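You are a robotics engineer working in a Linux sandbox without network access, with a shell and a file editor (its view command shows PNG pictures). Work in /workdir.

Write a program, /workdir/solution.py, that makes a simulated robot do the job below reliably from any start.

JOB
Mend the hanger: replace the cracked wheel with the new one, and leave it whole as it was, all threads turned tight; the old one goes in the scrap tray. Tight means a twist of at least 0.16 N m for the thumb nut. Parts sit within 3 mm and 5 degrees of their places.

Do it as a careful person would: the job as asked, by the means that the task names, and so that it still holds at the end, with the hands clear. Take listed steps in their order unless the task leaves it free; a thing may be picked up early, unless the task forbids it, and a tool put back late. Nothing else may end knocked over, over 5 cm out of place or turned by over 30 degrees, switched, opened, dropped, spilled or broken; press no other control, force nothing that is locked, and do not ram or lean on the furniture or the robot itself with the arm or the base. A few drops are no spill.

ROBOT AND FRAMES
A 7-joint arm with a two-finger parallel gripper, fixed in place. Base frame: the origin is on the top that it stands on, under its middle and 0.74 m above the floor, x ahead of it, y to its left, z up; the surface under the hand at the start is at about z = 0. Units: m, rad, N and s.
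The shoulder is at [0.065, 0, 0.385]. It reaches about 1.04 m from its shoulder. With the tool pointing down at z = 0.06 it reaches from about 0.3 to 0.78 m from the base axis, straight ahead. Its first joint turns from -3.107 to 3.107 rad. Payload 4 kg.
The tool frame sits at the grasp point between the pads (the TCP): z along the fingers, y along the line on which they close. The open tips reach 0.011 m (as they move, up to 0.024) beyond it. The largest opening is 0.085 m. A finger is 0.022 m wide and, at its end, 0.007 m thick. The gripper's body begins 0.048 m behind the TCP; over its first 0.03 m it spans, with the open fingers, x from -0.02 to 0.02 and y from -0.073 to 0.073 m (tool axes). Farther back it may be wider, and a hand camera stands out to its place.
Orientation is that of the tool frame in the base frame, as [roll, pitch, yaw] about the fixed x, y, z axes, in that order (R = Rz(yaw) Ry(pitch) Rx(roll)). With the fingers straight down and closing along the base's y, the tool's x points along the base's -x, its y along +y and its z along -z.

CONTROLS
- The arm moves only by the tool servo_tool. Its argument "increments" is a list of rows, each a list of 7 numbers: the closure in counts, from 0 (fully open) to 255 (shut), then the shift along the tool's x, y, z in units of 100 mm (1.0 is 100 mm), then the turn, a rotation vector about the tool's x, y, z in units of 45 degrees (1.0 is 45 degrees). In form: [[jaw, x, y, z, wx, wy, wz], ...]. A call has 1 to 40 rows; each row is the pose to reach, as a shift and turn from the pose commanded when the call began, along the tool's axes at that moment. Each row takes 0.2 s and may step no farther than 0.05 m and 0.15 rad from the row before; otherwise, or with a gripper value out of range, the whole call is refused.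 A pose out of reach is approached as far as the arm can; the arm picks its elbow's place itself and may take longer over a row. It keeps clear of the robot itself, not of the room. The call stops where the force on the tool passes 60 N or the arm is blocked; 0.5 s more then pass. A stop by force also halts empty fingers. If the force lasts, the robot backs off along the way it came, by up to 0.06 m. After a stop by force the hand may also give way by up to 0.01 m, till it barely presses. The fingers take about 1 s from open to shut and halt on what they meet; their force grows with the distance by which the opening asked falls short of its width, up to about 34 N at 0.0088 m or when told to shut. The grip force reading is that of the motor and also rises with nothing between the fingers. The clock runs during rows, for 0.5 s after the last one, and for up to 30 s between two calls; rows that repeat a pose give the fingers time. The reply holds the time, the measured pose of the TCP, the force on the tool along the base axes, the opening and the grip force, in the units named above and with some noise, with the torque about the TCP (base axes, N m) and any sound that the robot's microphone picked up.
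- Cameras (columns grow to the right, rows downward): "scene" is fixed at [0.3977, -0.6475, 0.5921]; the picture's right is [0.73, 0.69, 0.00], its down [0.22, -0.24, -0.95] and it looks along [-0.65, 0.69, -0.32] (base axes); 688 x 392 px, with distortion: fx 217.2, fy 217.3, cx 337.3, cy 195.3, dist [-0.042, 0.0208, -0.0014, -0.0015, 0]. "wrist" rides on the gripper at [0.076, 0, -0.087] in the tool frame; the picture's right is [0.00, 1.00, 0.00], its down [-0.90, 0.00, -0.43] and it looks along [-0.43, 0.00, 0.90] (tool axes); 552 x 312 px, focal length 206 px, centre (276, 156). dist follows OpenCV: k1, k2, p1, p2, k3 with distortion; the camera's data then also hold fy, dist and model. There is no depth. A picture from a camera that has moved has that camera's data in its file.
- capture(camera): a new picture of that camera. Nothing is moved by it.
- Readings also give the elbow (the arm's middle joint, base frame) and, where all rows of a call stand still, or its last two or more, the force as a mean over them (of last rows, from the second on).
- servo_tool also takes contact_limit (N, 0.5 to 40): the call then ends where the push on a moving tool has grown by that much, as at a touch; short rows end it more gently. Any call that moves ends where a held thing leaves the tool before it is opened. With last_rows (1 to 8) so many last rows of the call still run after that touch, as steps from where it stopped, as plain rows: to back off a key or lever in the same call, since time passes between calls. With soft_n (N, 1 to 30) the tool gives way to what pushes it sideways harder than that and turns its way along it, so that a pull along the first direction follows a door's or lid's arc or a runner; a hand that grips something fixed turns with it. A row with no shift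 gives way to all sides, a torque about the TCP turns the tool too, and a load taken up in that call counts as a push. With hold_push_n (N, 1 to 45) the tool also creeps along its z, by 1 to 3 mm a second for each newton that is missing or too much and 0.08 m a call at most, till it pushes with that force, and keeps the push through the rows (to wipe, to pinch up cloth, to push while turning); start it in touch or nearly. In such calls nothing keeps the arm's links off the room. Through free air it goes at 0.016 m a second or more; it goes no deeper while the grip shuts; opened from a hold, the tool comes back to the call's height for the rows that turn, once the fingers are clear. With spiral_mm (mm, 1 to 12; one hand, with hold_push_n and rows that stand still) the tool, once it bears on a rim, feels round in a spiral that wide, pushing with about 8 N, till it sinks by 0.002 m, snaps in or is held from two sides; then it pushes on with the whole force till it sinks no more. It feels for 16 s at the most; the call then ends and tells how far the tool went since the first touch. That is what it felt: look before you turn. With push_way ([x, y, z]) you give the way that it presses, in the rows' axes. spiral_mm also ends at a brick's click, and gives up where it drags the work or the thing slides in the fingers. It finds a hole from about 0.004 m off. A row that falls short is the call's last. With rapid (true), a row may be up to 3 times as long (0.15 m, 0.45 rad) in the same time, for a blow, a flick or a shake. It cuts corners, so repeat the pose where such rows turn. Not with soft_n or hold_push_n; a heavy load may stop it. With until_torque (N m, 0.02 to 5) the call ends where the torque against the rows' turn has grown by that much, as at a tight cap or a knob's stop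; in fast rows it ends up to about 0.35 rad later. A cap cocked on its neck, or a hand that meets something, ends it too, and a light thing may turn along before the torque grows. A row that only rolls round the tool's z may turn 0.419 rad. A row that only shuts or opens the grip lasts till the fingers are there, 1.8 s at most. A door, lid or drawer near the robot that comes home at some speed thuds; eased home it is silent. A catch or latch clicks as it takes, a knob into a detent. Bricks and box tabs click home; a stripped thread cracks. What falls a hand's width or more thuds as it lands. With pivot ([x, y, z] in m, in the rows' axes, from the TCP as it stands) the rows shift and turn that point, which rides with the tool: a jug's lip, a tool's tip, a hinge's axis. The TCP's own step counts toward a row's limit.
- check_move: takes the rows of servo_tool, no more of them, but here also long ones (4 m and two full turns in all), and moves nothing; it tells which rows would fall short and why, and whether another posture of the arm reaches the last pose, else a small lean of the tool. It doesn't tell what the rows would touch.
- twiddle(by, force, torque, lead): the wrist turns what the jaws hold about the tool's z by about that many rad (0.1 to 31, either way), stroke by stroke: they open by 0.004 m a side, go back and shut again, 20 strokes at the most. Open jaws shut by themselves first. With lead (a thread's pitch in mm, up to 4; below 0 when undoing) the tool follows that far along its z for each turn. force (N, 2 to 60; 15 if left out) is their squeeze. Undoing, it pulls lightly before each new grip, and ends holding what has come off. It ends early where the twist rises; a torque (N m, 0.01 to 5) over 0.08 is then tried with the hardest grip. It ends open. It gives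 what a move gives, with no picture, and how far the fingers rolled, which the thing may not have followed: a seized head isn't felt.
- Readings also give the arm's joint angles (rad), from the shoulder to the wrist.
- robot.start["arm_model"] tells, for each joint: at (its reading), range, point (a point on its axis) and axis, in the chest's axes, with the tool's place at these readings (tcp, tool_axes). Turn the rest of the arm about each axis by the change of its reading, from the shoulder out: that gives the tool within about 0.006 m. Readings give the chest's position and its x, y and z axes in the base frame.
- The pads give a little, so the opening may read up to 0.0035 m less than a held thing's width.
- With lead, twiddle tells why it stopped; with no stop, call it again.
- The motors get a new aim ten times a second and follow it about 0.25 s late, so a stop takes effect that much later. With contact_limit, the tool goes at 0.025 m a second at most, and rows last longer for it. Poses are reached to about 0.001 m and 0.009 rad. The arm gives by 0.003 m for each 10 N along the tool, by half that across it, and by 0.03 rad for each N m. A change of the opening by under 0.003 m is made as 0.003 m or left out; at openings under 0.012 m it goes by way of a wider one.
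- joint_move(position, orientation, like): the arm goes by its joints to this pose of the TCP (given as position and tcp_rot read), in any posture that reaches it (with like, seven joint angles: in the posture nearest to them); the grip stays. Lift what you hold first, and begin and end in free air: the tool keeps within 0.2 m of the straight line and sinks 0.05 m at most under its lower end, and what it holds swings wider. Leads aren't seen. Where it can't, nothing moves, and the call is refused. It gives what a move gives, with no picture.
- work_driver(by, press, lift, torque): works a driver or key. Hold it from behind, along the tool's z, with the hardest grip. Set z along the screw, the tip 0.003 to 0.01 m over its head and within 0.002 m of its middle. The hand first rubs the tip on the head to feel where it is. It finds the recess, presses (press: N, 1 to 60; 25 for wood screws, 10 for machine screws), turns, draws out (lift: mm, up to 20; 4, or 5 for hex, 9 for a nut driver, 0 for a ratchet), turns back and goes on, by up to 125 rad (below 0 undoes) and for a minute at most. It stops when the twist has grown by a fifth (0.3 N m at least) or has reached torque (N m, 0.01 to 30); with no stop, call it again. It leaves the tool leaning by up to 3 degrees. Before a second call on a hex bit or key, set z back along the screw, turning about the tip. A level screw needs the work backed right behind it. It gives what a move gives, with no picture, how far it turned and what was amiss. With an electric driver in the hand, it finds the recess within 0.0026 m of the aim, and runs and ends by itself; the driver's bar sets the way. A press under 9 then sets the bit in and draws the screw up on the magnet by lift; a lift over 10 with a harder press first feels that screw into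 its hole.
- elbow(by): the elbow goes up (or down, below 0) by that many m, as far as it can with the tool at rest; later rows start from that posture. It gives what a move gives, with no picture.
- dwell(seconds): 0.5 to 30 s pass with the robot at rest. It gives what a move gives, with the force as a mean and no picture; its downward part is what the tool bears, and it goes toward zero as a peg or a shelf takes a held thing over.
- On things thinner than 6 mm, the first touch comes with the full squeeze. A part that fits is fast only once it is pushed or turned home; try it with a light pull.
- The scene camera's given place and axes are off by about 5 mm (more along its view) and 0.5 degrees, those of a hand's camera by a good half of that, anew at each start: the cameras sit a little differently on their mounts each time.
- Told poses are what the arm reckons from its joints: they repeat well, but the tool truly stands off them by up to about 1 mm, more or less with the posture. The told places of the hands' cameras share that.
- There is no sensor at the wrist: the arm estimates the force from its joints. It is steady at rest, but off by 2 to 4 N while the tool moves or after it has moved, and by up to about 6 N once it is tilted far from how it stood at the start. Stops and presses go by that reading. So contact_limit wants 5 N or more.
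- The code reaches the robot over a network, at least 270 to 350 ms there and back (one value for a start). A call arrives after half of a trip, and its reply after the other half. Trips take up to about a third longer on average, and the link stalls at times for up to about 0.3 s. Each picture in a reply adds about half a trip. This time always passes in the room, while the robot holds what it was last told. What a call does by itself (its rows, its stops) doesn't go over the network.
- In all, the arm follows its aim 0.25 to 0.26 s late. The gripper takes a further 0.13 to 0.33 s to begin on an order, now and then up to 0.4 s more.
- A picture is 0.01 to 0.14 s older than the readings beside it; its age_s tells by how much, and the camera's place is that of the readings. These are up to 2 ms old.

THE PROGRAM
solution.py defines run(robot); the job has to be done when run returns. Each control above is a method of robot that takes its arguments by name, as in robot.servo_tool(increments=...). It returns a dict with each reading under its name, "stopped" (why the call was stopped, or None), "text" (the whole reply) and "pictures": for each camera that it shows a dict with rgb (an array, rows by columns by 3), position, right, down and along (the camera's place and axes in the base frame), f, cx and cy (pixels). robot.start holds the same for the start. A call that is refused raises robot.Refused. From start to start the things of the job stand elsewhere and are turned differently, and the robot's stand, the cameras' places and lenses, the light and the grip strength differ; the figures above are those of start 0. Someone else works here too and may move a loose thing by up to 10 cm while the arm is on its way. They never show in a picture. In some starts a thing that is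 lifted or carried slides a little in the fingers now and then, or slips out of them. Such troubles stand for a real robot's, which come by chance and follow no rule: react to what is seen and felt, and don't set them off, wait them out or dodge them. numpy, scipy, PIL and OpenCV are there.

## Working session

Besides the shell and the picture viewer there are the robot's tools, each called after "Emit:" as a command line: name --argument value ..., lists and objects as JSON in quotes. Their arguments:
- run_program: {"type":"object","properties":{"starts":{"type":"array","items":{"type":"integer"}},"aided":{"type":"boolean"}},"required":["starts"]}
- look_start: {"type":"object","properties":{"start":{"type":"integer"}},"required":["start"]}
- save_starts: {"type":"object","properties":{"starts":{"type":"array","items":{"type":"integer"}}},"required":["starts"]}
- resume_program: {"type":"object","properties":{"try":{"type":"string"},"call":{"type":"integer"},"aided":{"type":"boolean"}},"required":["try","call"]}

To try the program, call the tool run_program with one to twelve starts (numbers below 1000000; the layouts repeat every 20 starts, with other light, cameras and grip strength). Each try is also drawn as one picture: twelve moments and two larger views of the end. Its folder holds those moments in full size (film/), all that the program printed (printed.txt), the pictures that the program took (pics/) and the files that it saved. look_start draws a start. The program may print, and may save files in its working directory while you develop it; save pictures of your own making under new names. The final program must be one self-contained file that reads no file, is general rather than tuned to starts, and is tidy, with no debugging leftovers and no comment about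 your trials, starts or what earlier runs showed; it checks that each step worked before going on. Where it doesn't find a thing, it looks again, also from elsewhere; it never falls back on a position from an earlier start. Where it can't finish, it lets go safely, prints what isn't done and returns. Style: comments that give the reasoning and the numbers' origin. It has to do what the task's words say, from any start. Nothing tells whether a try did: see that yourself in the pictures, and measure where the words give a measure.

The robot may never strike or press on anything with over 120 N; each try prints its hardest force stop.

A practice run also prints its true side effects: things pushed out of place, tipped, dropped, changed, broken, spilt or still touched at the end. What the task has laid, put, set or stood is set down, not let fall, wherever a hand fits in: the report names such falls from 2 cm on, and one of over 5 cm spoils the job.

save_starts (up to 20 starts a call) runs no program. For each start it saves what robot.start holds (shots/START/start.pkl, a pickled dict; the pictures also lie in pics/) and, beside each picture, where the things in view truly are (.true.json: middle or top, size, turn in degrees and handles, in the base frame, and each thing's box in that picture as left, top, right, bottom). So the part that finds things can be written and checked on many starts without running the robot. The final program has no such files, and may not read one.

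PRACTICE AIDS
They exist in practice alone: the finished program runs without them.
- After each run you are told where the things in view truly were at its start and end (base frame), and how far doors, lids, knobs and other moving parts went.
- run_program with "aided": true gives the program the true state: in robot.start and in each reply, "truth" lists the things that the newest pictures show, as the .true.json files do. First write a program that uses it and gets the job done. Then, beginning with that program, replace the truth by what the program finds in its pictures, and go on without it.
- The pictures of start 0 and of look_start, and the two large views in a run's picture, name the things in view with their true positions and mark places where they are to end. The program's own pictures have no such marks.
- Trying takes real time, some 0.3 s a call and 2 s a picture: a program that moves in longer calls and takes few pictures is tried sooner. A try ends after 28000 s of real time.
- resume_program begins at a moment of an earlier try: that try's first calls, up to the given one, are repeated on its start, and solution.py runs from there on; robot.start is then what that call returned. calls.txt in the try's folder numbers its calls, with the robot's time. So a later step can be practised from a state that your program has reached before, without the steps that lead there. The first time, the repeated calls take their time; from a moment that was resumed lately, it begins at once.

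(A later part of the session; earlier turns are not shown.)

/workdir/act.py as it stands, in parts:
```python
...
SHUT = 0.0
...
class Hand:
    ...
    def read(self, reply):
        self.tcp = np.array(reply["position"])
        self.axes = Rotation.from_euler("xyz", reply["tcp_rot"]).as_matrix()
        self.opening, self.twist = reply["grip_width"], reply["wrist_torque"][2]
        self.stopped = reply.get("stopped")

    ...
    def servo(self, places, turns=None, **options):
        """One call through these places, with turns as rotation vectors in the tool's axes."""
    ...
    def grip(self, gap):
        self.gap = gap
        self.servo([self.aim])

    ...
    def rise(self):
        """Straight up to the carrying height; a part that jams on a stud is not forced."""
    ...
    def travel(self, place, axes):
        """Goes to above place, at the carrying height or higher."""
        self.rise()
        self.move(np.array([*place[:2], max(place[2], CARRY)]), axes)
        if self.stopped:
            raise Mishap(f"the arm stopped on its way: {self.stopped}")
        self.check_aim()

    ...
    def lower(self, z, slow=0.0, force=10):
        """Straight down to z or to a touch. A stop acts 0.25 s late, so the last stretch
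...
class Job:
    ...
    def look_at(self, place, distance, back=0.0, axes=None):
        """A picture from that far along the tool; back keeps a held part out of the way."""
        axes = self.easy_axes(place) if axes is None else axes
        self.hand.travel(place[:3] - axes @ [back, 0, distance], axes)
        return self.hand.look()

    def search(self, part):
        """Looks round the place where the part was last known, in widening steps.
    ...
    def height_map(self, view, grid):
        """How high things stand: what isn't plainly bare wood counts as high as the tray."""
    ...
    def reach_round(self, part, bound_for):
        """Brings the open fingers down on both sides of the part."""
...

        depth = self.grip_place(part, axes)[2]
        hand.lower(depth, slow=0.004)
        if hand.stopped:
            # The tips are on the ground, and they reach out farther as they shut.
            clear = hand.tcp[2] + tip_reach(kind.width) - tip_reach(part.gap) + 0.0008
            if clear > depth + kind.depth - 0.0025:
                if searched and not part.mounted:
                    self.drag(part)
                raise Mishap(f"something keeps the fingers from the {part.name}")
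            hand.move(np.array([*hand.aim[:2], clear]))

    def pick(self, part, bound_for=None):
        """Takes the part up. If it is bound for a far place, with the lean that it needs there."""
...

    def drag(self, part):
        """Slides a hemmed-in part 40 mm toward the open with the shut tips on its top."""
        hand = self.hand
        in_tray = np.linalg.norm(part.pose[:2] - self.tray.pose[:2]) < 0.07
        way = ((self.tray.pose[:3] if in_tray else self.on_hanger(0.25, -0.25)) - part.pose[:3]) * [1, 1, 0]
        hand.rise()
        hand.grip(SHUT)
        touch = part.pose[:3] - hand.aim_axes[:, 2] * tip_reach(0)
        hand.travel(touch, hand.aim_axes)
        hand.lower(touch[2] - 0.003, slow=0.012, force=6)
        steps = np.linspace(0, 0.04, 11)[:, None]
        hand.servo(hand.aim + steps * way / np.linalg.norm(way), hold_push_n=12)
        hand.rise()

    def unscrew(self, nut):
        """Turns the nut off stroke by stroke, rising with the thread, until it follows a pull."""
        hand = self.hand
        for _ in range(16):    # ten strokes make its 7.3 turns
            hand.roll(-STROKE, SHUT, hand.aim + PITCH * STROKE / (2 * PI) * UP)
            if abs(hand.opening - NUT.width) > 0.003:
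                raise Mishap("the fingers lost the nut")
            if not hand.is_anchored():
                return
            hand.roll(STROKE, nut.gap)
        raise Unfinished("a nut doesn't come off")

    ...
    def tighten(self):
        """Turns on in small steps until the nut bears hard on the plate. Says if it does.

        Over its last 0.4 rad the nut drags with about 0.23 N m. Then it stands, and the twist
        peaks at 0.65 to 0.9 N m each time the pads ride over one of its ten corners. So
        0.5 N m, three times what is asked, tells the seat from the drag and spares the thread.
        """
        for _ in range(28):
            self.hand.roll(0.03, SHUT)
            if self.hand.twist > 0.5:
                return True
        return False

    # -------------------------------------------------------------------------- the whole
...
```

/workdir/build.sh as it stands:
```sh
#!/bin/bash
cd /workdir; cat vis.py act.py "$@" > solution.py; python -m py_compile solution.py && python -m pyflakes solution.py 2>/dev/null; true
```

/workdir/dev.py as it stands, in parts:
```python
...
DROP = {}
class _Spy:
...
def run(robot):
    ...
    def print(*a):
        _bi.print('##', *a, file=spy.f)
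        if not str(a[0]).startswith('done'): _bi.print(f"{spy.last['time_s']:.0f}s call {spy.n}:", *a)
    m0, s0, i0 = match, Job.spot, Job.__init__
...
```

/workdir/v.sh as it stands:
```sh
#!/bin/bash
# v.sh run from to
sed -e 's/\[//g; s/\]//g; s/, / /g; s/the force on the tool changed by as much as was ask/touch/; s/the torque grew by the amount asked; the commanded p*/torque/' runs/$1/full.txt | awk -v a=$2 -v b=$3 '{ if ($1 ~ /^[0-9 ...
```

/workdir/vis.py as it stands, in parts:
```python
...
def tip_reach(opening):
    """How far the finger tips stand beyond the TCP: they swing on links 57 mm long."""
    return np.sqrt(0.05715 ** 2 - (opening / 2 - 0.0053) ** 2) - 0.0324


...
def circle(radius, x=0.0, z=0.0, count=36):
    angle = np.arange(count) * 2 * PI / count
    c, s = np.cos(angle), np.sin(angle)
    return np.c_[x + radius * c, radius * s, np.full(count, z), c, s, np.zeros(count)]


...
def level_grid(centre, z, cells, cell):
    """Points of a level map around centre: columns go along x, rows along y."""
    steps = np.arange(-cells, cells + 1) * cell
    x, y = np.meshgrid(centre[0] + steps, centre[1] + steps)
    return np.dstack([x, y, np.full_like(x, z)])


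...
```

View /workdir/view/a.png

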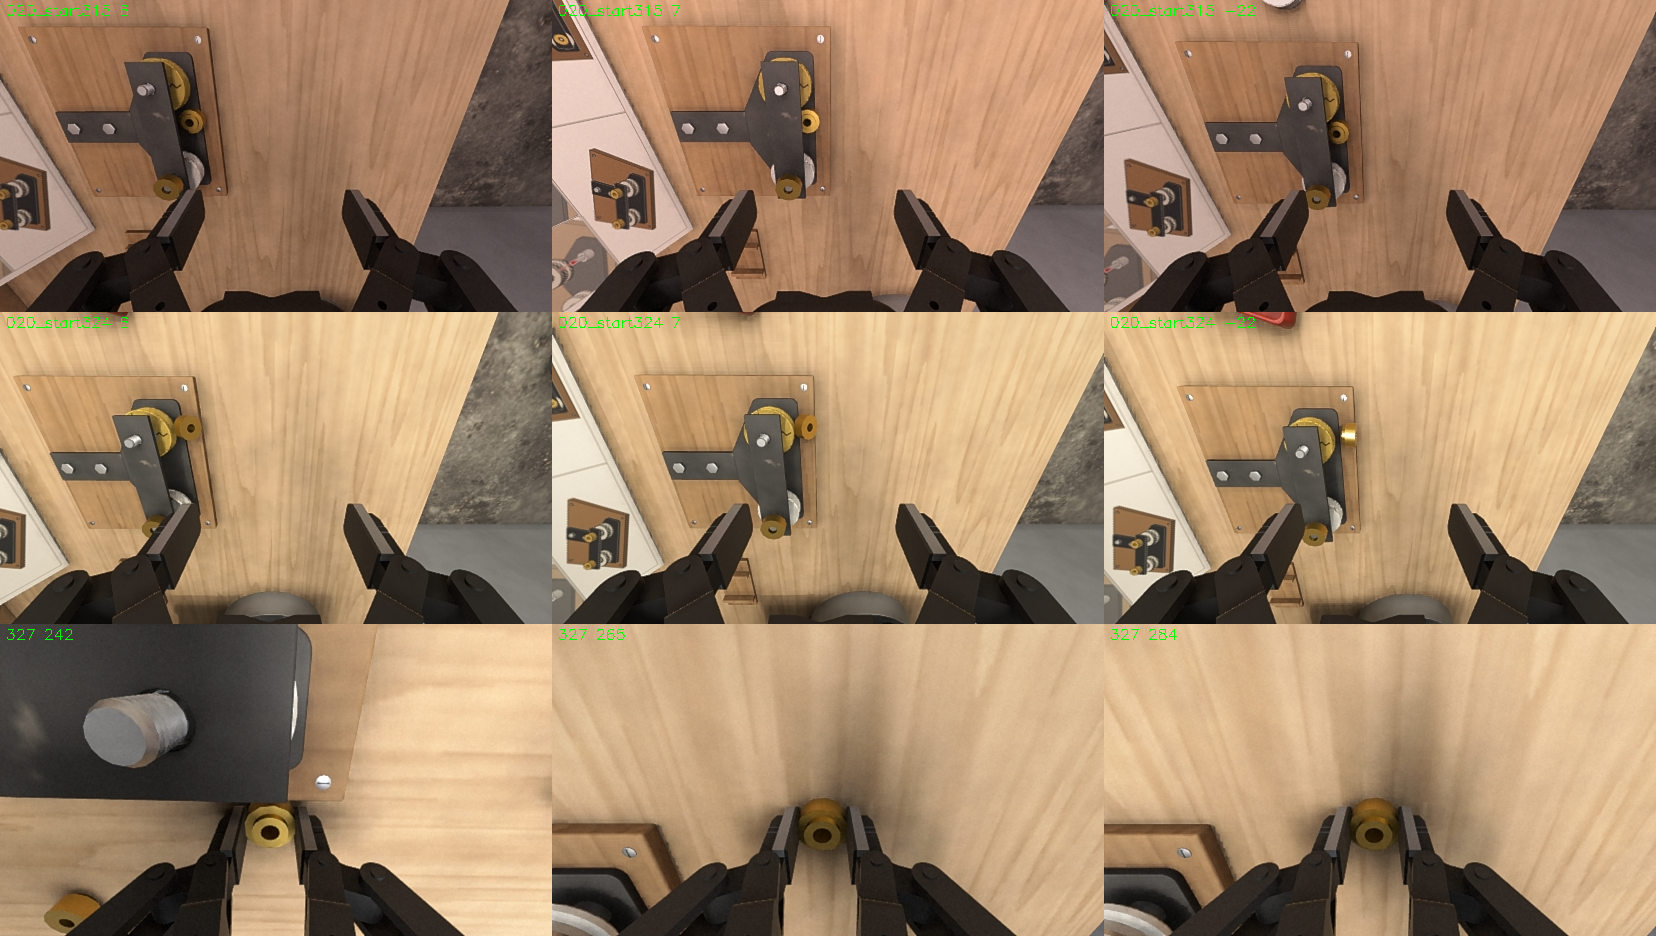

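```bash
cd /workdir && python - <<'E'
s=open('act.py').read()
def rep(a,b):
    global s
    assert s.count(a)==1,(s.count(a),a); s=s.replace(a,b)
old=s[s.index("    def drag(self, part):"):s.index("    def unscrew(self, nut):")]
rep(old,'''    def drag(self, part, view):
        """Slides a hemmed-in part up to 40 mm toward the open, with the shut tips on its top."""
        hand, cell = self.hand, 0.004
        way = (self.tray.pose[:3] - part.pose[:3]) * [1, 1, 0]    # inside the tray, to its middle
        if np.linalg.norm(way) > 0.07:
            clutter = cv2.GaussianBlur(self.height_map(view, level_grid(part.pose, 0, 30, cell)), None, 7)
            ways = circle(0.04)[:, :3]
            col, row = np.round(ways[:, :2].T / cell).astype(int) + 30
            way = ways[np.argmin(clutter[row, col])]
        hand.rise()
        hand.grip(SHUT)
        touch = part.pose[:3] - hand.aim_axes[:, 2] * tip_reach(0)
        hand.travel(touch, hand.aim_axes)
        hand.lower(touch[2] - 0.003, slow=0.012, force=6)
        if hand.tcp[2] < touch[2] + 0.012:    # a higher touch is on something else
            # Sliding takes about 5 N; the tool gives way to anything firmer.
            hand.servo(hand.aim + np.linspace(0, 1, 11)[:, None] * way, hold_push_n=12, soft_n=12)
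        hand.rise()

''')
rep("self.drag(part)","self.drag(part, view)")
rep('''            if hand.twist > 0.5:
''' if False else '''            if self.hand.twist > 0.5:
                return True
''','''            if self.hand.twist > 0.5:
                print(f"a nut bears a twist of {self.hand.twist:.2f} N m")
                return True
''')
open('act.py','w').write(s)
s=open('dev.py').read()
s=s.replace("startswith('done')","startswith(('done','a nut bears'))")
open('dev.py','w').write(s)
E
./build.sh dev.py drop.py; awk 'length>105{print FILENAME": "FNR": "length}' vis.py act.py
```

```text
vis.py: 93: 106
vis.py: 272: 108
vis.py: 295: 106
vis.py: 317: 107
act.py: 117: 109
act.py: 220: 108
act.py: 250: 110
act.py: 372: 116
act.py: 443: 106
```

Emit:
run_program --starts '[326,332,333,334,335,336,337,338,339,340,341,342]' --aided true

```text
start 326: the program ran to its end; ended at 1184 s after 476 calls; force stops 0; side effects: none; picture: runs/021_start326/film.png
truly, at the start (base frame, m): wheel middle [0.445, 0.19, 0.039], turned 0.0 degrees; wheel middle [0.612, 0.046, 0.009], turned 126.0 degrees; hanger cover plate middle [0.5, 0.19, 0.063], turned 0.0 degrees; thumb nut middle [0.445, 0.19, 0.074], turned 0.0 degrees; thumb nut middle [0.555, 0.19, 0.074], turned 0.0 degrees; cracked wheel middle [0.555, 0.19, 0.039], turned 0.0 degrees; scrap top [0.808, 0.236, 0.004], turned 137.0 degrees; plate rest middle [0.24, 0.3, 0.01], turned 0.0 degrees; leaflet middle [0.544, 0.472, 0.133], turned 5.0 degrees
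truly, at the end (base frame, m): wheel middle [0.445, 0.19, 0.039], turned 0.0 degrees; wheel middle [0.555, 0.19, 0.039], turned 59.0 degrees; hanger cover plate middle [0.5, 0.189, 0.063], turned 0.0 degrees; thumb nut middle [0.445, 0.19, 0.074], turned -89.0 degrees; thumb nut middle [0.555, 0.19, 0.074], turned -95.0 degrees; cracked wheel middle [0.811, 0.238, 0.013], turned -115.0 degrees; scrap top [0.81, 0.238, 0.004], turned 136.0 degrees; plate rest middle [0.24, 0.3, 0.01], turned 0.0 degrees; leaflet middle [0.544, 0.472, 0.133], turned 5.0 degrees; scrap tray middle [0.81, 0.238, 0.018], turned 136.0 degrees
319s call 115: the cover plate slipped out of the fingers; trying again
361s call 133: something keeps the fingers from the cover plate; trying again
395s call 148: the fingers missed the cover plate; trying again
466s call 180: the spacer slipped out of the fingers; trying again
496s call 196: the spacer slipped out of the fingers; trying again
553s call 223: the cracked wheel slipped out of the fingers; trying again
621s call 255: the new wheel slipped out of the fingers; trying again
743s call 307: the nut slipped out of the fingers; trying again
773s call 323: the nut slipped out of the fingers; trying again
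806s call 339: the nut slipped out of the fingers; trying again
839s call 358: the nut didn't lie flat; trying again
876s call 377: the nut didn't lie flat; trying again
left: [] 1184s 468 calls

start 332: the program ran to its end; ended at 1061 s after 422 calls; force stops 0; side effects: none; picture: runs/021_start332/film.png
truly, at the start (base frame, m): wheel middle [0.295, 0.29, 0.039], turned 0.0 degrees; wheel middle [0.482, 0.194, 0.009], turned -100.0 degrees; hanger cover plate middle [0.35, 0.29, 0.063], turned 0.0 degrees; thumb nut middle [0.295, 0.29, 0.074], turned 0.0 degrees; thumb nut middle [0.405, 0.29, 0.074], turned 0.0 degrees; cracked wheel middle [0.405, 0.29, 0.039], turned 0.0 degrees; scrap top [0.549, 0.388, 0.004], turned 0.0 degrees; plate rest middle [0.09, 0.4, 0.01], turned 0.0 degrees; leaflet middle [0.359, 0.6, 0.133], turned 2.0 degrees
truly, at the end (base frame, m): wheel middle [0.295, 0.29, 0.039], turned 0.0 degrees; wheel middle [0.405, 0.29, 0.039], turned -99.0 degrees; hanger cover plate middle [0.351, 0.29, 0.063], turned 0.0 degrees; thumb nut middle [0.295, 0.29, 0.074], turned -50.0 degrees; thumb nut middle [0.405, 0.29, 0.074], turned -166.0 degrees; cracked wheel middle [0.549, 0.389, 0.013], turned 7.0 degrees; scrap top [0.549, 0.388, 0.004], turned 0.0 degrees; plate rest middle [0.09, 0.4, 0.01], turned 0.0 degrees; leaflet middle [0.359, 0.6, 0.133], turned 2.0 degrees; scrap tray middle [0.549, 0.388, 0.018], turned 0.0 degrees
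153s call 56: the nut slipped out of the fingers; trying again
318s call 120: the nut slipped out of the fingers; trying again
376s call 147: the cover plate slipped out of the fingers; trying again
605s call 242: the nut slipped out of the fingers; trying again
641s call 258: the nut slipped out of the fingers; trying again
720s call 309: the nut didn't lie flat; trying again
758s call 328: the nut didn't lie flat; trying again
left: [] 1061s 417 calls

start 333: the program ran to its end; ended at 599 s after 285 calls; force stops 0; side effects: none; picture: runs/021_start333/film.png
truly, at the start (base frame, m): wheel middle [0.445, 0.24, 0.039], turned 0.0 degrees; wheel middle [0.716, 0.11, 0.009], turned 174.0 degrees; hanger cover plate middle [0.5, 0.24, 0.063], turned 0.0 degrees; thumb nut middle [0.445, 0.24, 0.074], turned 0.0 degrees; thumb nut middle [0.555, 0.24, 0.074], turned 0.0 degrees; cracked wheel middle [0.555, 0.24, 0.039], turned 0.0 degrees; scrap top [0.845, 0.312, 0.004], turned -29.0 degrees; plate rest middle [0.24, 0.35, 0.01], turned 0.0 degrees; leaflet middle [0.482, 0.544, 0.133], turned 1.0 degrees
truly, at the end (base frame, m): steel spacer middle [0.445, 0.24, 0.054], turned 0.0 degrees; wheel middle [0.445, 0.24, 0.039], turned 0.0 degrees; steel spacer middle [0.555, 0.24, 0.024], turned 0.0 degrees; wheel middle [0.716, 0.11, 0.009], turned 174.0 degrees; hanger cover plate middle [0.465, 0.101, 0.019], turned -4.0 degrees; thumb nut middle [0.412, 0.1, 0.008], turned 68.0 degrees; cracked wheel middle [0.526, -0.001, 0.019], turned 68.0 degrees; scrap top [0.541, 0.037, 0.017], turned -82.0 degrees; scrap tray middle [0.542, 0.034, 0.03], turned -82.0 degrees; plate rest middle [0.24, 0.35, 0.01], turned 0.0 degrees
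141s call 52: the nut slipped out of the fingers; trying again
172s call 68: the nut slipped out of the fingers; trying again
203s call 86: the nut slipped out of the fingers; trying again
395s call 163: the cover plate slipped out of the fingers; trying again
431s call 179: the cover plate slipped out of the fingers; trying again
530s call 223: the cracked wheel slipped out of the fingers; trying again
558s call 238: the cracked wheel didn't lie flat; trying again
561s call 240: no bare place on the bench is in view; trying again
563s call 242: no bare place on the bench is in view; trying again
564s call 244: no bare place on the bench is in view; trying again
566s call 246: no bare place on the bench is in view; trying again
568s call 248: no bare place on the bench is in view; trying again
569s call 250: no bare place on the bench is in view; trying again
571s call 252: no bare place on the bench is in view; trying again
573s call 254: no bare place on the bench is in view; trying again
574s call 256: no bare place on the bench is in view; trying again
576s call 258: no bare place on the bench is in view; trying again
578s call 260: no bare place on the bench is in view; trying again
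579s call 262: no bare place on the bench is in view; trying again
581s call 264: no bare place on the bench is in view; trying again
583s call 266: no bare place on the bench is in view; trying again
584s call 268: no bare place on the bench is in view; trying again
586s call 270: no bare place on the bench is in view; trying again
588s call 272: no bare place on the bench is in view; trying again
589s call 274: no bare place on the bench is in view; trying again
589s call 274: Stopped: the cracked wheel can't be handled. Not done: put the cracked wheel in the tray; fit the new wheel; fit the spacer; fit the cover plate; screw on and tighten the nuts.
left: ['put the cracked wheel in the tray', 'fit the new wheel', 'fit the spacer', 'fit the cover plate', 'screw on and tighten the nuts'] 598s 279 calls

start 334: the program ran to its end; ended at 1445 s after 598 calls; force stops 0; side effects: dh nut1 was dropped, not set down; dh cover was dropped, not set down; picture: runs/021_start334/film.png
truly, at the start (base frame, m): wheel middle [0.345, 0.19, 0.039], turned 0.0 degrees; steel spacer middle [0.455, 0.19, 0.054], turned 0.0 degrees; wheel middle [0.604, 0.134, 0.009], turned 63.0 degrees; hanger cover plate middle [0.4, 0.19, 0.063], turned 0.0 degrees; thumb nut middle [0.345, 0.19, 0.074], turned 0.0 degrees; thumb nut middle [0.455, 0.19, 0.074], turned 0.0 degrees; cracked wheel middle [0.455, 0.19, 0.039], turned 0.0 degrees; scrap top [0.709, 0.344, 0.004], turned 28.0 degrees
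truly, at the end (base frame, m): wheel middle [0.345, 0.19, 0.039], turned 0.0 degrees; wheel middle [0.455, 0.19, 0.039], turned 63.0 degrees; hanger cover plate middle [0.4, 0.19, 0.063], turned 0.0 degrees; thumb nut middle [0.345, 0.19, 0.074], turned 141.0 degrees; thumb nut middle [0.455, 0.19, 0.074], turned 179.0 degrees; cracked wheel middle [0.71, 0.344, 0.013], turned 3.0 degrees; scrap top [0.709, 0.344, 0.004], turned 28.0 degrees; plate rest middle [0.14, 0.3, 0.01], turned 0.0 degrees; leaflet middle [0.371, 0.503, 0.133], turned -2.0 degrees; scrap tray middle [0.709, 0.344, 0.018], turned 28.0 degrees
313s call 115: the cover plate slipped out of the fingers; trying again
364s call 133: something keeps the fingers from the cover plate; trying again
408s call 151: the cover plate slipped out of the fingers; trying again
449s call 169: something keeps the fingers from the cover plate; trying again
488s call 187: the cover plate slipped out of the fingers; trying again
527s call 205: something keeps the fingers from the cover plate; trying again
724s call 290: the fingers missed the cover plate; trying again
786s call 318: the nut slipped out of the fingers; trying again
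813s call 333: the nut didn't lie flat; trying again
849s call 352: the nut didn't lie flat; trying again
895s call 373: the nut didn't lie flat; trying again
899s call 374: the nut slipped out of the fingers; trying again
926s call 389: the nut didn't lie flat; trying again
962s call 408: the nut didn't lie flat; trying again
966s call 409: the nut slipped out of the fingers; trying again
1005s call 432: the nut didn't lie flat; trying again
1045s call 451: the nut didn't lie flat; trying again
1094s call 472: the nut didn't lie flat; trying again
1142s call 493: the nut didn't lie flat; trying again
1307s call 546: the nut isn't where it was; trying again
left: [] 1445s 592 calls

start 335: the program ran to its end; ended at 1481 s after 695 calls; force stops 0; side effects: dh worn was dropped, not set down; picture: runs/021_start335/film.png
truly, at the start (base frame, m): wheel middle [0.445, 0.19, 0.039], turned 0.0 degrees; wheel middle [0.675, 0.221, 0.009], turned 163.0 degrees; hanger cover plate middle [0.5, 0.19, 0.063], turned 0.0 degrees; thumb nut middle [0.445, 0.19, 0.074], turned 0.0 degrees; thumb nut middle [0.555, 0.19, 0.074], turned 0.0 degrees; cracked wheel middle [0.555, 0.19, 0.039], turned 0.0 degrees; scrap top [0.843, 0.285, 0.004], turned 25.0 degrees; plate rest middle [0.24, 0.3, 0.01], turned 0.0 degrees; leaflet middle [0.51, 0.498, 0.133], turned 6.0 degrees
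truly, at the end (base frame, m): steel spacer middle [0.445, 0.19, 0.054], turned -2.0 degrees; wheel middle [0.445, 0.19, 0.039], turned -2.0 degrees; steel spacer middle [0.6, 0.049, 0.006], turned 0.0 degrees; wheel middle [0.675, 0.221, 0.009], turned 163.0 degrees; hanger cover plate middle [0.591, -0.051, 0.003], turned 0.0 degrees; thumb nut middle [0.41, 0.046, 0.008], turned 110.0 degrees; thumb nut middle [0.514, 0.013, 0.008], turned 110.0 degrees; cracked wheel middle [0.867, 0.303, 0.013], turned -126.0 degrees; scrap top [0.843, 0.285, 0.004], turned 25.0 degrees; scrap tray middle [0.843, 0.285, 0.018], turned 25.0 degrees; leaflet middle [0.51, 0.498, 0.133], turned 6.0 degrees
of the fingers; trying again
448s call 171: something keeps the fingers from the cover plate; trying again
490s call 190: something keeps the fingers from the cover plate; trying again
531s call 209: something keeps the fingers from the cover plate; trying again
572s call 228: something keeps the fingers from the cover plate; trying again
614s call 247: something keeps the fingers from the cover plate; trying again
655s call 266: something keeps the fingers from the cover plate; trying again
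697s call 285: something keeps the fingers from the cover plate; trying again
738s call 304: something keeps the fingers from the cover plate; trying again
780s call 323: something keeps the fingers from the cover plate; trying again
822s call 342: something keeps the fingers from the cover plate; trying again
935s call 394: the cracked wheel isn't in the tray; trying again
977s call 417: the cracked wheel isn't in the tray; trying again
1019s call 440: the cracked wheel isn't in the tray; trying again
1051s call 456: the cracked wheel slipped out of the fingers; trying again
1086s call 477: the fingers missed the cracked wheel; trying again
1111s call 491: the fingers missed the cracked wheel; trying again
1136s call 505: the fingers missed the cracked wheel; trying again
1163s call 519: the fingers missed the cracked wheel; trying again
1189s call 533: the fingers missed the cracked wheel; trying again
1215s call 547: the fingers missed the cracked wheel; trying again
1241s call 561: the fingers missed the cracked wheel; trying again
1266s call 575: the fingers missed the cracked wheel; trying again
1292s call 589: the fingers missed the cracked wheel; trying again
1317s call 603: the fingers missed the cracked wheel; trying again
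1343s call 617: the fingers missed the cracked wheel; trying again
1368s call 631: the fingers missed the cracked wheel; trying again
1394s call 645: the fingers missed the cracked wheel; trying again
1419s call 659: the fingers missed the cracked wheel; trying again
1446s call 673: the fingers missed the cracked wheel; trying again
1472s call 687: the fingers missed the cracked wheel; trying again
1478s call 690: Stopped: the cracked wheel can't be handled. Not done: put the cracked wheel in the tray; fit the new wheel; fit the spacer; fit the cover plate; screw on and tighten the nuts.
left: ['put the cracked wheel in the tray', 'fit the new wheel', 'fit the spacer', 'fit the cover plate', 'screw on and tighten the nuts'] 1480s 692 calls

start 336: the program ran to its end; ended at 1775 s after 708 calls; force stops 0; side effects: none; picture: runs/021_start336/film.png
truly, at the start (base frame, m): wheel middle [0.345, 0.19, 0.039], turned 0.0 degrees; wheel middle [0.468, 0.067, 0.009], turned 83.0 degrees; hanger cover plate middle [0.4, 0.19, 0.063], turned 0.0 degrees; thumb nut middle [0.345, 0.19, 0.074], turned 0.0 degrees; thumb nut middle [0.455, 0.19, 0.074], turned 0.0 degrees; cracked wheel middle [0.455, 0.19, 0.039], turned 0.0 degrees; scrap top [0.638, 0.198, 0.004], turned -8.0 degrees; leaflet middle [0.494, 0.466, 0.133], turned -8.0 degrees; scrap tray middle [0.638, 0.198, 0.018], turned -8.0 degrees; plate rest middle [0.14, 0.3, 0.01], turned 0.0 degrees
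truly, at the end (base frame, m): steel spacer middle [0.345, 0.19, 0.054], turned 0.0 degrees; wheel middle [0.345, 0.19, 0.039], turned 0.0 degrees; steel spacer middle [0.455, 0.189, 0.054], turned 157.0 degrees; wheel middle [0.455, 0.19, 0.039], turned 31.0 degrees; hanger cover plate middle [0.433, -0.004, 0.018], turned -1.0 degrees; thumb nut middle [0.382, -0.032, 0.008], turned 67.0 degrees; thumb nut middle [0.48, -0.038, 0.008], turned 108.0 degrees; cracked wheel middle [0.646, 0.199, 0.013], turned -148.0 degrees; scrap top [0.645, 0.197, 0.004], turned -6.0 degrees; scrap tray middle [0.645, 0.197, 0.018], turned -6.0 degrees; plate rest middle [0.14, 0.3, 0.01], turned 0.0 degrees
315s call 115: the cover plate slipped out of the fingers; trying again
412s call 141: something keeps the fingers from the cover plate; trying again
458s call 159: something keeps the fingers from the cover plate; trying again
501s call 178: something keeps the fingers from the cover plate; trying again
542s call 196: the cover plate slipped out of the fingers; trying again
584s call 214: something keeps the fingers from the cover plate; trying again
626s call 232: the cover plate slipped out of the fingers; trying again
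667s call 250: something keeps the fingers from the cover plate; trying again
710s call 269: something keeps the fingers from the cover plate; trying again
753s call 288: something keeps the fingers from the cover plate; trying again
798s call 307: something keeps the fingers from the cover plate; trying again
871s call 341: the spacer slipped out of the fingers; trying again
932s call 368: the cracked wheel slipped out of the fingers; trying again
1004s call 400: the new wheel slipped out of the fingers; trying again
1029s call 413: the fingers missed the new wheel; trying again
1106s call 442: the spacer slipped out of the fingers; trying again
1139s call 458: the spacer slipped out of the fingers; trying again
1159s call 469: the fingers missed the spacer; trying again
1234s call 512: something keeps the fingers from the spacer; trying again
1274s call 531: something keeps the fingers from the spacer; trying again
1314s call 550: something keeps the fingers from the spacer; trying again
1353s call 569: something keeps the fingers from the spacer; trying again
1392s call 588: something keeps the fingers from the spacer; trying again
1444s call 612: the cover plate isn't where it was; trying again
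1585s call 651: the cover plate slipped out of the fingers; trying again
1760s call 698: Stopped: the cover plate is nowhere to be seen. Not done: fit the cover plate; screw on and tighten the nuts.
left: ['fit the cover plate', 'screw on and tighten the nuts'] 1775s 700 calls

start 337: the program ran to its end; ended at 2165 s after 735 calls; force stops 0; side effects: none; picture: runs/021_start337/film.png
truly, at the start (base frame, m): wheel middle [0.345, 0.29, 0.039], turned 0.0 degrees; wheel middle [0.397, 0.108, 0.009], turned 30.0 degrees; hanger cover plate middle [0.4, 0.29, 0.063], turned 0.0 degrees; thumb nut middle [0.345, 0.29, 0.074], turned 0.0 degrees; thumb nut middle [0.455, 0.29, 0.074], turned 0.0 degrees; cracked wheel middle [0.455, 0.29, 0.039], turned 0.0 degrees; scrap top [0.64, 0.327, 0.004], turned 13.0 degrees; scrap tray middle [0.64, 0.327, 0.018], turned 13.0 degrees
truly, at the end (base frame, m): wheel middle [0.345, 0.29, 0.039], turned -1.0 degrees; steel spacer middle [0.571, 0.014, 0.006], turned 19.0 degrees; wheel middle [0.455, 0.29, 0.039], turned -10.0 degrees; hanger cover plate middle [0.4, 0.29, 0.06], turned -1.0 degrees; thumb nut middle [0.345, 0.29, 0.074], turned -116.0 degrees; thumb nut middle [0.455, 0.29, 0.074], turned 55.0 degrees; cracked wheel middle [0.64, 0.327, 0.013], turned 0.0 degrees; scrap top [0.64, 0.327, 0.004], turned 13.0 degrees; leaflet middle [0.383, 0.587, 0.133], turned 3.0 degrees; plate rest middle [0.129, 0.398, 0.01], turned -6.0 degrees; scrap tray middle [0.64, 0.327, 0.018], turned 13.0 degrees
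150s call 56: the nut slipped out of the fingers; trying again
468s call 185: the spacer slipped out of the fingers; trying again
499s call 201: the spacer slipped out of the fingers; trying again
556s call 229: the cover plate slipped out of the fingers; trying again
595s call 246: the cover plate slipped out of the fingers; trying again
632s call 263: the cover plate slipped out of the fingers; trying again
678s call 281: something keeps the fingers from the cover plate; trying again
720s call 299: something keeps the fingers from the cover plate; trying again
762s call 318: something keeps the fingers from the cover plate; trying again
803s call 333: the cover plate didn't lie flat; trying again
907s call 358: the cover plate doesn't go all the way down; trying again
996s call 379: the cover plate doesn't go all the way down; trying again
1096s call 400: the cover plate doesn't go all the way down; trying again
1189s call 421: the cover plate doesn't go all the way down; trying again
1279s call 442: the cover plate doesn't go all the way down; trying again
1360s call 463: the cover plate doesn't go all the way down; trying again
1428s call 492: the nut slipped out of the fingers; trying again
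1459s call 508: the nut slipped out of the fingers; trying again
1490s call 524: the nut didn't lie flat; trying again
1528s call 543: the nut slipped out of the fingers; trying again
1557s call 559: the nut didn't lie flat; trying again
1594s call 578: the nut didn't lie flat; trying again
1640s call 599: the nut didn't lie flat; trying again
1692s call 621: the nut slipped out of the fingers; trying again
left: [] 2165s 727 calls

start 338: the program ran to its end; ended at 982 s after 383 calls; force stops 0; side effects: none; picture: runs/021_start338/film.png
truly, at the start (base frame, m): wheel middle [0.295, 0.14, 0.039], turned 0.0 degrees; wheel middle [0.58, 0.105, 0.009], turned 175.0 degrees; hanger cover plate middle [0.35, 0.14, 0.063], turned 0.0 degrees; thumb nut middle [0.295, 0.14, 0.074], turned 0.0 degrees; thumb nut middle [0.405, 0.14, 0.074], turned 0.0 degrees; cracked wheel middle [0.405, 0.14, 0.039], turned 0.0 degrees; scrap top [0.7, 0.214, 0.004], turned -2.0 degrees; scrap tray middle [0.7, 0.214, 0.018], turned -2.0 degrees
truly, at the end (base frame, m): wheel middle [0.295, 0.14, 0.039], turned 0.0 degrees; wheel middle [0.405, 0.139, 0.039], turned 175.0 degrees; hanger cover plate middle [0.35, 0.14, 0.063], turned 0.0 degrees; thumb nut middle [0.295, 0.14, 0.074], turned 4.0 degrees; thumb nut middle [0.405, 0.14, 0.074], turned -97.0 degrees; cracked wheel middle [0.702, 0.216, 0.013], turned 20.0 degrees; scrap top [0.7, 0.214, 0.004], turned -2.0 degrees; leaflet middle [0.245, 0.419, 0.133], turned 6.0 degrees; plate rest middle [0.09, 0.25, 0.01], turned 0.0 degrees
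287s call 111: the cover plate slipped out of the fingers; trying again
329s call 128: the cover plate slipped out of the fingers; trying again
374s call 146: something keeps the fingers from the cover plate; trying again
420s call 166: the cover plate slipped out of the fingers; trying again
488s call 197: the spacer slipped out of the fingers; trying again
548s call 224: the cracked wheel slipped out of the fingers; trying again
615s call 256: the new wheel slipped out of the fingers; trying again
left: [] 982s 377 calls

start 339: the program ran to its end; ended at 1006 s after 379 calls; force stops 0; side effects: none; picture: runs/021_start339/film.png
truly, at the start (base frame, m): wheel middle [0.445, 0.19, 0.039], turned 0.0 degrees; wheel middle [0.806, 0.131, 0.009], turned 49.0 degrees; hanger cover plate middle [0.5, 0.19, 0.063], turned 0.0 degrees; thumb nut middle [0.445, 0.19, 0.074], turned 0.0 degrees; thumb nut middle [0.555, 0.19, 0.074], turned 0.0 degrees; cracked wheel middle [0.555, 0.19, 0.039], turned 0.0 degrees; scrap top [0.75, 0.271, 0.004], turned -3.0 degrees; plate rest middle [0.24, 0.3, 0.01], turned 0.0 degrees; leaflet middle [0.484, 0.504, 0.133], turned -2.0 degrees
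truly, at the end (base frame, m): wheel middle [0.445, 0.19, 0.039], turned 0.0 degrees; wheel middle [0.555, 0.19, 0.039], turned 45.0 degrees; hanger cover plate middle [0.5, 0.19, 0.063], turned -1.0 degrees; thumb nut middle [0.445, 0.19, 0.074], turned -143.0 degrees; thumb nut middle [0.555, 0.19, 0.074], turned -6.0 degrees; cracked wheel middle [0.748, 0.27, 0.013], turned 1.0 degrees; scrap top [0.75, 0.271, 0.004], turned -3.0 degrees; plate rest middle [0.24, 0.3, 0.01], turned 0.0 degrees; leaflet middle [0.484, 0.504, 0.133], turned -2.0 degrees; scrap tray middle [0.75, 0.271, 0.018], turned -3.0 degrees
158s call 56: the nut slipped out of the fingers; trying again
191s call 72: the nut slipped out of the fingers; trying again
232s call 95: the nut didn't lie flat; trying again
269s call 114: the nut didn't lie flat; trying again
554s call 227: the cracked wheel isn't in the tray; trying again
left: [] 1006s 377 calls

start 340: the program ran to its end; ended at 1020 s after 407 calls; force stops 0; side effects: none; picture: runs/021_start340/film.png
truly, at the start (base frame, m): wheel middle [0.245, 0.24, 0.039], turned 0.0 degrees; wheel middle [0.494, 0.278, 0.009], turned -136.0 degrees; hanger cover plate middle [0.3, 0.24, 0.063], turned 0.0 degrees; thumb nut middle [0.245, 0.24, 0.074], turned 0.0 degrees; thumb nut middle [0.355, 0.24, 0.074], turned 0.0 degrees; cracked wheel middle [0.355, 0.24, 0.039], turned 0.0 degrees; scrap top [0.641, 0.258, 0.004], turned -15.0 degrees; plate rest middle [0.04, 0.35, 0.01], turned 0.0 degrees; leaflet middle [0.407, 0.537, 0.133], turned 2.0 degrees
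truly, at the end (base frame, m): wheel middle [0.245, 0.24, 0.039], turned 0.0 degrees; wheel middle [0.355, 0.24, 0.039], turned -158.0 degrees; hanger cover plate middle [0.301, 0.241, 0.063], turned 0.0 degrees; thumb nut middle [0.245, 0.24, 0.074], turned -122.0 degrees; thumb nut middle [0.355, 0.24, 0.074], turned -122.0 degrees; cracked wheel middle [0.645, 0.258, 0.013], turned -145.0 degrees; scrap top [0.643, 0.258, 0.004], turned -14.0 degrees; plate rest middle [0.04, 0.35, 0.01], turned 0.0 degrees; leaflet middle [0.407, 0.537, 0.133], turned 2.0 degrees
278s call 106: the nut slipped out of the fingers; trying again
392s call 158: the cracked wheel slipped out of the fingers; trying again
415s call 171: the fingers missed the cracked wheel; trying again
439s call 185: the fingers missed the cracked wheel; trying again
462s call 199: the fingers missed the cracked wheel; trying again
485s call 213: the fingers missed the cracked wheel; trying again
509s call 227: the fingers missed the cracked wheel; trying again
538s call 243: the cracked wheel didn't lie flat; trying again
613s call 279: the new wheel slipped out of the fingers; trying again
left: [] 1020s 404 calls

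start 341: the program ran to its end; ended at 1613 s after 650 calls; force stops 0; side effects: none; picture: runs/021_start341/film.png
truly, at the start (base frame, m): wheel middle [0.445, 0.24, 0.039], turned 0.0 degrees; wheel middle [0.694, 0.136, 0.009], turned -18.0 degrees; hanger cover plate middle [0.5, 0.24, 0.063], turned 0.0 degrees; thumb nut middle [0.445, 0.24, 0.074], turned 0.0 degrees; thumb nut middle [0.555, 0.24, 0.074], turned 0.0 degrees; cracked wheel middle [0.555, 0.24, 0.039], turned 0.0 degrees; scrap top [0.815, 0.323, 0.004], turned -11.0 degrees
truly, at the end (base frame, m): wheel middle [0.445, 0.24, 0.039], turned 0.0 degrees; wheel middle [0.555, 0.24, 0.039], turned -16.0 degrees; hanger cover plate middle [0.501, 0.24, 0.063], turned 0.0 degrees; thumb nut middle [0.445, 0.24, 0.074], turned -130.0 degrees; thumb nut middle [0.555, 0.24, 0.074], turned 146.0 degrees; cracked wheel middle [0.814, 0.324, 0.013], turned -2.0 degrees; scrap top [0.815, 0.323, 0.004], turned -11.0 degrees; leaflet middle [0.429, 0.532, 0.133], turned 4.0 degrees; plate rest middle [0.24, 0.35, 0.01], turned 0.0 degrees; scrap tray middle [0.815, 0.323, 0.018], turned -11.0 degrees
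167s call 56: the nut slipped out of the fingers; trying again
198s call 72: the nut slipped out of the fingers; trying again
390s call 147: the cover plate slipped out of the fingers; trying again
434s call 165: something keeps the fingers from the cover plate; trying again
476s call 184: something keeps the fingers from the cover plate; trying again
517s call 203: something keeps the fingers from the cover plate; trying again
558s call 222: something keeps the fingers from the cover plate; trying again
600s call 241: something keeps the fingers from the cover plate; trying again
641s call 260: something keeps the fingers from the cover plate; trying again
683s call 279: something keeps the fingers from the cover plate; trying again
725s call 298: something keeps the fingers from the cover plate; trying again
767s call 317: something keeps the fingers from the cover plate; trying again
810s call 336: something keeps the fingers from the cover plate; trying again
853s call 355: something keeps the fingers from the cover plate; trying again
895s call 374: something keeps the fingers from the cover plate; trying again
938s call 393: something keeps the fingers from the cover plate; trying again
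1031s call 435: the cracked wheel slipped out of the fingers; trying again
1188s call 501: the nut slipped out of the fingers; trying again
1217s call 516: the nut didn't lie flat; trying again
1254s call 535: the nut didn't lie flat; trying again
1302s call 556: the nut didn't lie flat; trying again
left: [] 1613s 645 calls

start 342: the program ran to its end; ended at 1157 s after 450 calls; force stops 0; side effects: none; picture: runs/021_start342/film.png
truly, at the start (base frame, m): wheel middle [0.395, 0.09, 0.039], turned 0.0 degrees; wheel middle [0.673, 0.175, 0.009], turned 144.0 degrees; hanger cover plate middle [0.45, 0.09, 0.063], turned 0.0 degrees; thumb nut middle [0.395, 0.09, 0.074], turned 0.0 degrees; thumb nut middle [0.505, 0.09, 0.074], turned 0.0 degrees; cracked wheel middle [0.505, 0.09, 0.039], turned 0.0 degrees; scrap top [0.701, 0.003, 0.004], turned -20.0 degrees
truly, at the end (base frame, m): wheel middle [0.395, 0.09, 0.039], turned -3.0 degrees; wheel middle [0.505, 0.09, 0.039], turned -75.0 degrees; hanger cover plate middle [0.449, 0.09, 0.063], turned 1.0 degrees; thumb nut middle [0.395, 0.09, 0.074], turned -114.0 degrees; thumb nut middle [0.505, 0.09, 0.074], turned -105.0 degrees; cracked wheel middle [0.702, 0.004, 0.013], turned -1.0 degrees; scrap top [0.701, 0.003, 0.004], turned -20.0 degrees; leaflet middle [0.468, 0.374, 0.133], turned 2.0 degrees; plate rest middle [0.19, 0.2, 0.01], turned 0.0 degrees; scrap tray middle [0.701, 0.003, 0.018], turned -20.0 degrees
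296s call 106: the nut slipped out of the fingers; trying again
354s call 133: the cover plate slipped out of the fingers; trying again
398s call 151: something keeps the fingers from the cover plate; trying again
441s call 169: the cover plate slipped out of the fingers; trying again
481s call 187: something keeps the fingers from the cover plate; trying again
523s call 206: something keeps the fingers from the cover plate; trying again
565s call 225: something keeps the fingers from the cover plate; trying again
690s call 283: the new wheel slipped out of the fingers; trying again
724s call 300: the new wheel slipped out of the fingers; trying again
1010s call 399: the nut slipped out of the fingers; trying again
left: [] 1157s 445 calls
```

```bash
cd /workdir; cat > f.sh <<'E'
#!/bin/bash
F='PIC\|match\|spot\|##\|lower\|pick/grip\|DROP\|stopped\|drag 11\|feel\|release'
./v.sh $1 $2 $3 270 | grep "$F" | sed 's/pick.reach_round.//; s/search.search.look_at.//; s/the tool went since the first touch:/went/' | uniq | cut -c1-${4:-210}
E
chmod +x f.sh; ./f.sh 021_start339 215 227; echo; ./f.sh 021_start335 383 394; echo; ./f.sh 021_start335 456 491; echo;  ./f.sh 021_start340 158 185;  echo; ./f.sh 021_start333 223 240
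```

```text
217 532s lower 17 cont=10 p 552.2 188.7 52.5 r -0.197 0.366 F 1.4 1.0 1.9 Tz -0.17 w 74.4 gf 0 <ked wheel 555 190 39 0 t0>
218 534s pick/grip 1 p 552.4 188.7 52.8 r -0.197 0.366 F 1.3 1.0 2.1 Tz -0.18 w 54.3 gf 37 <ked wheel 555 190 39 0 t0>
221 PIC 33 scrap/look_at/look
   match (0.86 749 272 35 -35) (0.48 773 401 35 1501)
   spot tray True 749.1 270.8 35.0 -54.4
223 549s scrap/set_down/lower 26 cont=10 p 747.2 270.7 26.8 r -0.201 0.375 F -1.3 1.3 4.6 Tz 0.0 w 54.3 gf 37 <ked wheel 750 272 13 1 t0> <crap tray 750 271 18 -3 t0>
224 551s scrap/set_down/release/grip 1 p 747.1 270.7 26.7 r -0.201 0.375 F 0.3 2.3 -0.5 Tz -0.03 w 74.4 gf 0 <ked wheel 750 272 13 1 t0> <crap tray 750 271 18 -3 t0>
227 PIC 34 scrap/look_at/look
   match (0.95 750 272 22 374) (0.26 778 225 22 374)
   spot cracked wheel False 749.1 270.8 22.0 374.5
## the cracked wheel isn't in the tray; trying again

384 913s lower 17 cont=10 p 548.1 186.2 53.1 r -0.513 0.361 F 0.0 1.0 2.0 Tz 0.12 w 74.4 gf 0 <ked wheel 555 190 39 -1 t0>
385 915s pick/grip 1 p 548.1 186.4 53.5 r -0.513 0.361 F -0.1 1.0 2.1 Tz 0.12 w 54.3 gf 38 <ked wheel 555 189 39 -1 t0>
388 PIC 54 scrap/look_at/look
   match (0.85 841 284 35 454) (0.55 808 271 35 -1152)
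   spot tray True 841.2 282.6 35.0 428.9
390 930s scrap/set_down/lower 26 cont=10 p 835.0 280.0 27.3 r -0.515 0.344 F -1.6 -1.1 5.1 Tz 0.13 w 54.3 gf 38 <ked wheel 843 283 13 -2 t0> <crap tray 843 285 18 25 t0>
391 932s scrap/set_down/release/grip 1 p 834.9 280.2 27.3 r -0.513 0.344 F -0.2 -0.4 0.9 Tz 0.15 w 74.4 gf 0 <ked wheel 843 283 13 -2 t0> <crap tray 843 286 18 25 t0>
394 PIC 55 scrap/look_at/look
   match (0.93 842 283 22 347) (0.22 886 254 22 347)
   spot cracked wheel False 841.2 282.6 22.0 347.1
## the cracked wheel isn't in the tray; trying again

## the cracked wheel slipped out of the fingers; trying again
461 PIC 72 look <wheel 445 190 39 -2 t0> <wheel 675 221 9 163 t0> <ked wheel 867 303 13 -126 t180>
463 PIC 73 look <wheel 445 190 39 -2 t0> <wheel 675 221 9 163 t0> <ked wheel 867 303 13 -126 t180>
   match (0.8 675 220 18 347) (0.24 830 218 33 347)
   spot cracked wheel False 727.4 241.4 149.6 347.3
   match (0.8 675 220 18 347) (0.24 830 218 33 347)
   spot cracked wheel False 727.4 241.4 149.6 347.3
465 PIC 74 look <wheel 445 190 39 -2 t0> <wheel 675 221 9 163 t0> <ked wheel 867 303 13 -126 t180>
467 PIC 75 look <wheel 445 190 39 -2 t0> <wheel 675 221 9 163 t0> <ked wheel 867 303 13 -126 t180>
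   match (0.7 679 218 23 347) (0.24 605 50 18 347)
   spot cracked wheel False 727.4 241.4 149.6 347.3
   match (0.7 679 218 23 347) (0.24 605 50 18 347)
   spot cracked wheel False 727.4 241.4 149.6 347.3
469 PIC 76 look <wheel 445 190 39 -2 t0> <wheel 675 221 9 163 t0> <ked wheel 867 303 13 -126 t180>
471 PIC 77 look <wheel 445 190 39 -2 t0> <wheel 675 221 9 163 t0> <ked wheel 867 303 13 -126 t180>
   match (0.9 866 303 23 347) (0.24 887 249 28 347)
   spot cracked wheel True 865.1 301.5 25.3 347.3
474 PIC 78 look
   match (0.94 866 303 25 347)
   spot cracked wheel True 865.9 302.3 25.3 347.3
476 1084s lower 21 cont=10 p 853.2 304.0 49.7 r -0.626 -0.424 F 0.9 -1.2 1.5 Tz 0.19 w 74.7 gf 0 out of reach approached as far as the arm can: row 16 (row 16: joint 
477 1086s pick/grip 1 p 853.5 304.1 50.6 r -0.626 -0.424 F 0.8 -1.9 0.9 Tz 0.23 w 0.0 gf 31
## the fingers missed the cracked wheel; trying again
483 PIC 79 look <wheel 445 190 39 -2 t0> <wheel 675 221 9 163 t0> <ked wheel 867 303 13 -126 t180>
485 PIC 80 look <wheel 445 190 39 -2 t0> <wheel 675 221 9 163 t0> <ked wheel 867 303 13 -126 t180>
   match (0.93 866 302 23 347) (0.25 857 354 28 347)
   spot cracked wheel True 865.0 301.5 26.2 347.3
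488 PIC 81 look
   match (0.94 866 304 26 347)
   spot cracked wheel True 865.8 303.5 26.2 347.3
490 1109s lower 22 cont=10 p 853.6 305.1 50.4 r -0.63 -0.428 F 1.6 0.0 1.3 Tz 0.17 w 74.4 gf 0 out of reach approached as far as the arm can: row 16 (row 16: joint 
491 1111s pick/grip 1 p 853.8 305.0 51.1 r -0.627 -0.429 F 0.9 -0.0 1.0 Tz 0.21 w 0.0 gf 32
## the fingers missed the cracked wheel; trying again

## the cracked wheel slipped out of the fingers; trying again
163 PIC 16 look <wheel 245 240 39 0 t0> <wheel 483 285 9 -143 t0> <ked wheel 518 249 18 -172 t158>
165 PIC 17 look <wheel 245 240 39 0 t0> <wheel 483 285 9 -143 t0> <ked wheel 518 249 18 -172 t158>
   match (0.68 486 285 23 -3) (0.62 525 248 33 -3)
   spot cracked wheel False 589.9 257.0 194.1 -2.6
168 PIC 18 look
   match (0.59 526 248 29 -3) (0.17 561 262 29 -3)
   spot cracked wheel False 545.9 255.0 29.0 -2.6
170 413s lower 20 cont=10 p 545.8 255.2 31.9 r 0.004 -0.204 F -1.1 0.2 -1.3 Tz 0.03 w 74.8 gf 0 <ked wheel 518 249 18 -172 t158>
171 415s pick/grip 1 p 546.0 254.9 31.3 r 0.002 -0.204 F -0.9 -0.9 -1.2 Tz -0.07 w 0.0 gf 35
## the fingers missed the cracked wheel; trying again
177 PIC 19 look <wheel 245 240 39 0 t0> <wheel 477 290 9 -143 t0> <ked wheel 506 263 21 -161 t151>
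179 PIC 20 look <wheel 245 240 39 0 t0> <wheel 477 290 9 -143 t0> <ked wheel 506 263 21 -161 t151>
   match (0.67 510 263 33 -3) (0.59 477 291 18 -3)
   spot cracked wheel True 509.9 262.4 32.2 -2.6
182 PIC 21 look
   match (0.72 511 263 32 -3)
   spot cracked wheel True 510.8 263.5 32.2 -2.6
184 437s lower 21 cont=10 p 511.1 262.8 34.4 r 0.0 -0.201 F -1.8 -1.5 0.0 Tz 0.04 w 74.4 gf 0 <ked wheel 506 263 21 -161 t151>
185 439s pick/grip 1 p 511.1 263.4 34.9 r -0.002 -0.199 F -1.9 -1.5 0.2 Tz 0.03 w 57.6 gf 43 <ked wheel 507 263 21 -161 t151>
## the fingers missed the cracked wheel; trying again

## the cracked wheel slipped out of the fingers; trying again
228 PIC 34 look <wheel 445 240 39 0 t0> <wheel 716 110 9 174 t0> <ked wheel 786 306 31 -3 t52>
230 PIC 35 look <wheel 445 240 39 0 t0> <wheel 716 110 9 174 t0> <ked wheel 786 306 31 -3 t52>
   match (0.41 786 304 48 3) (0.21 909 344 23 3)
   spot cracked wheel False 833.8 309.4 124.8 2.9
233 PIC 36 look
   match (0.43 786 306 38 3)
   spot cracked wheel False 779.8 319.4 38.0 2.9
235 548s lower 18 cont=10 p 772.5 314.8 43.5 r -0.549 0.414 F 0.8 -0.4 0.5 Tz -0.01 w 75.2 gf 0 <ked wheel 786 306 31 -3 t54>
236 554s pick/grip 1 p 772.2 315.7 43.9 r -0.554 0.416 F -0.2 1.0 1.2 Tz -0.03 w 20.9 gf 43 <ked wheel 798 325 31 23 t90>
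237 PIC 37 pick/look
   match (0.15 761 326 38 3) (0.13 790 339 38 3)
   spot cracked wheel False 779.8 319.4 38.0 2.9
## the cracked wheel didn't lie flat; trying again
240 PIC 38 put_aside/park/look_at/look
## no bare place on the bench is in view; trying again
```

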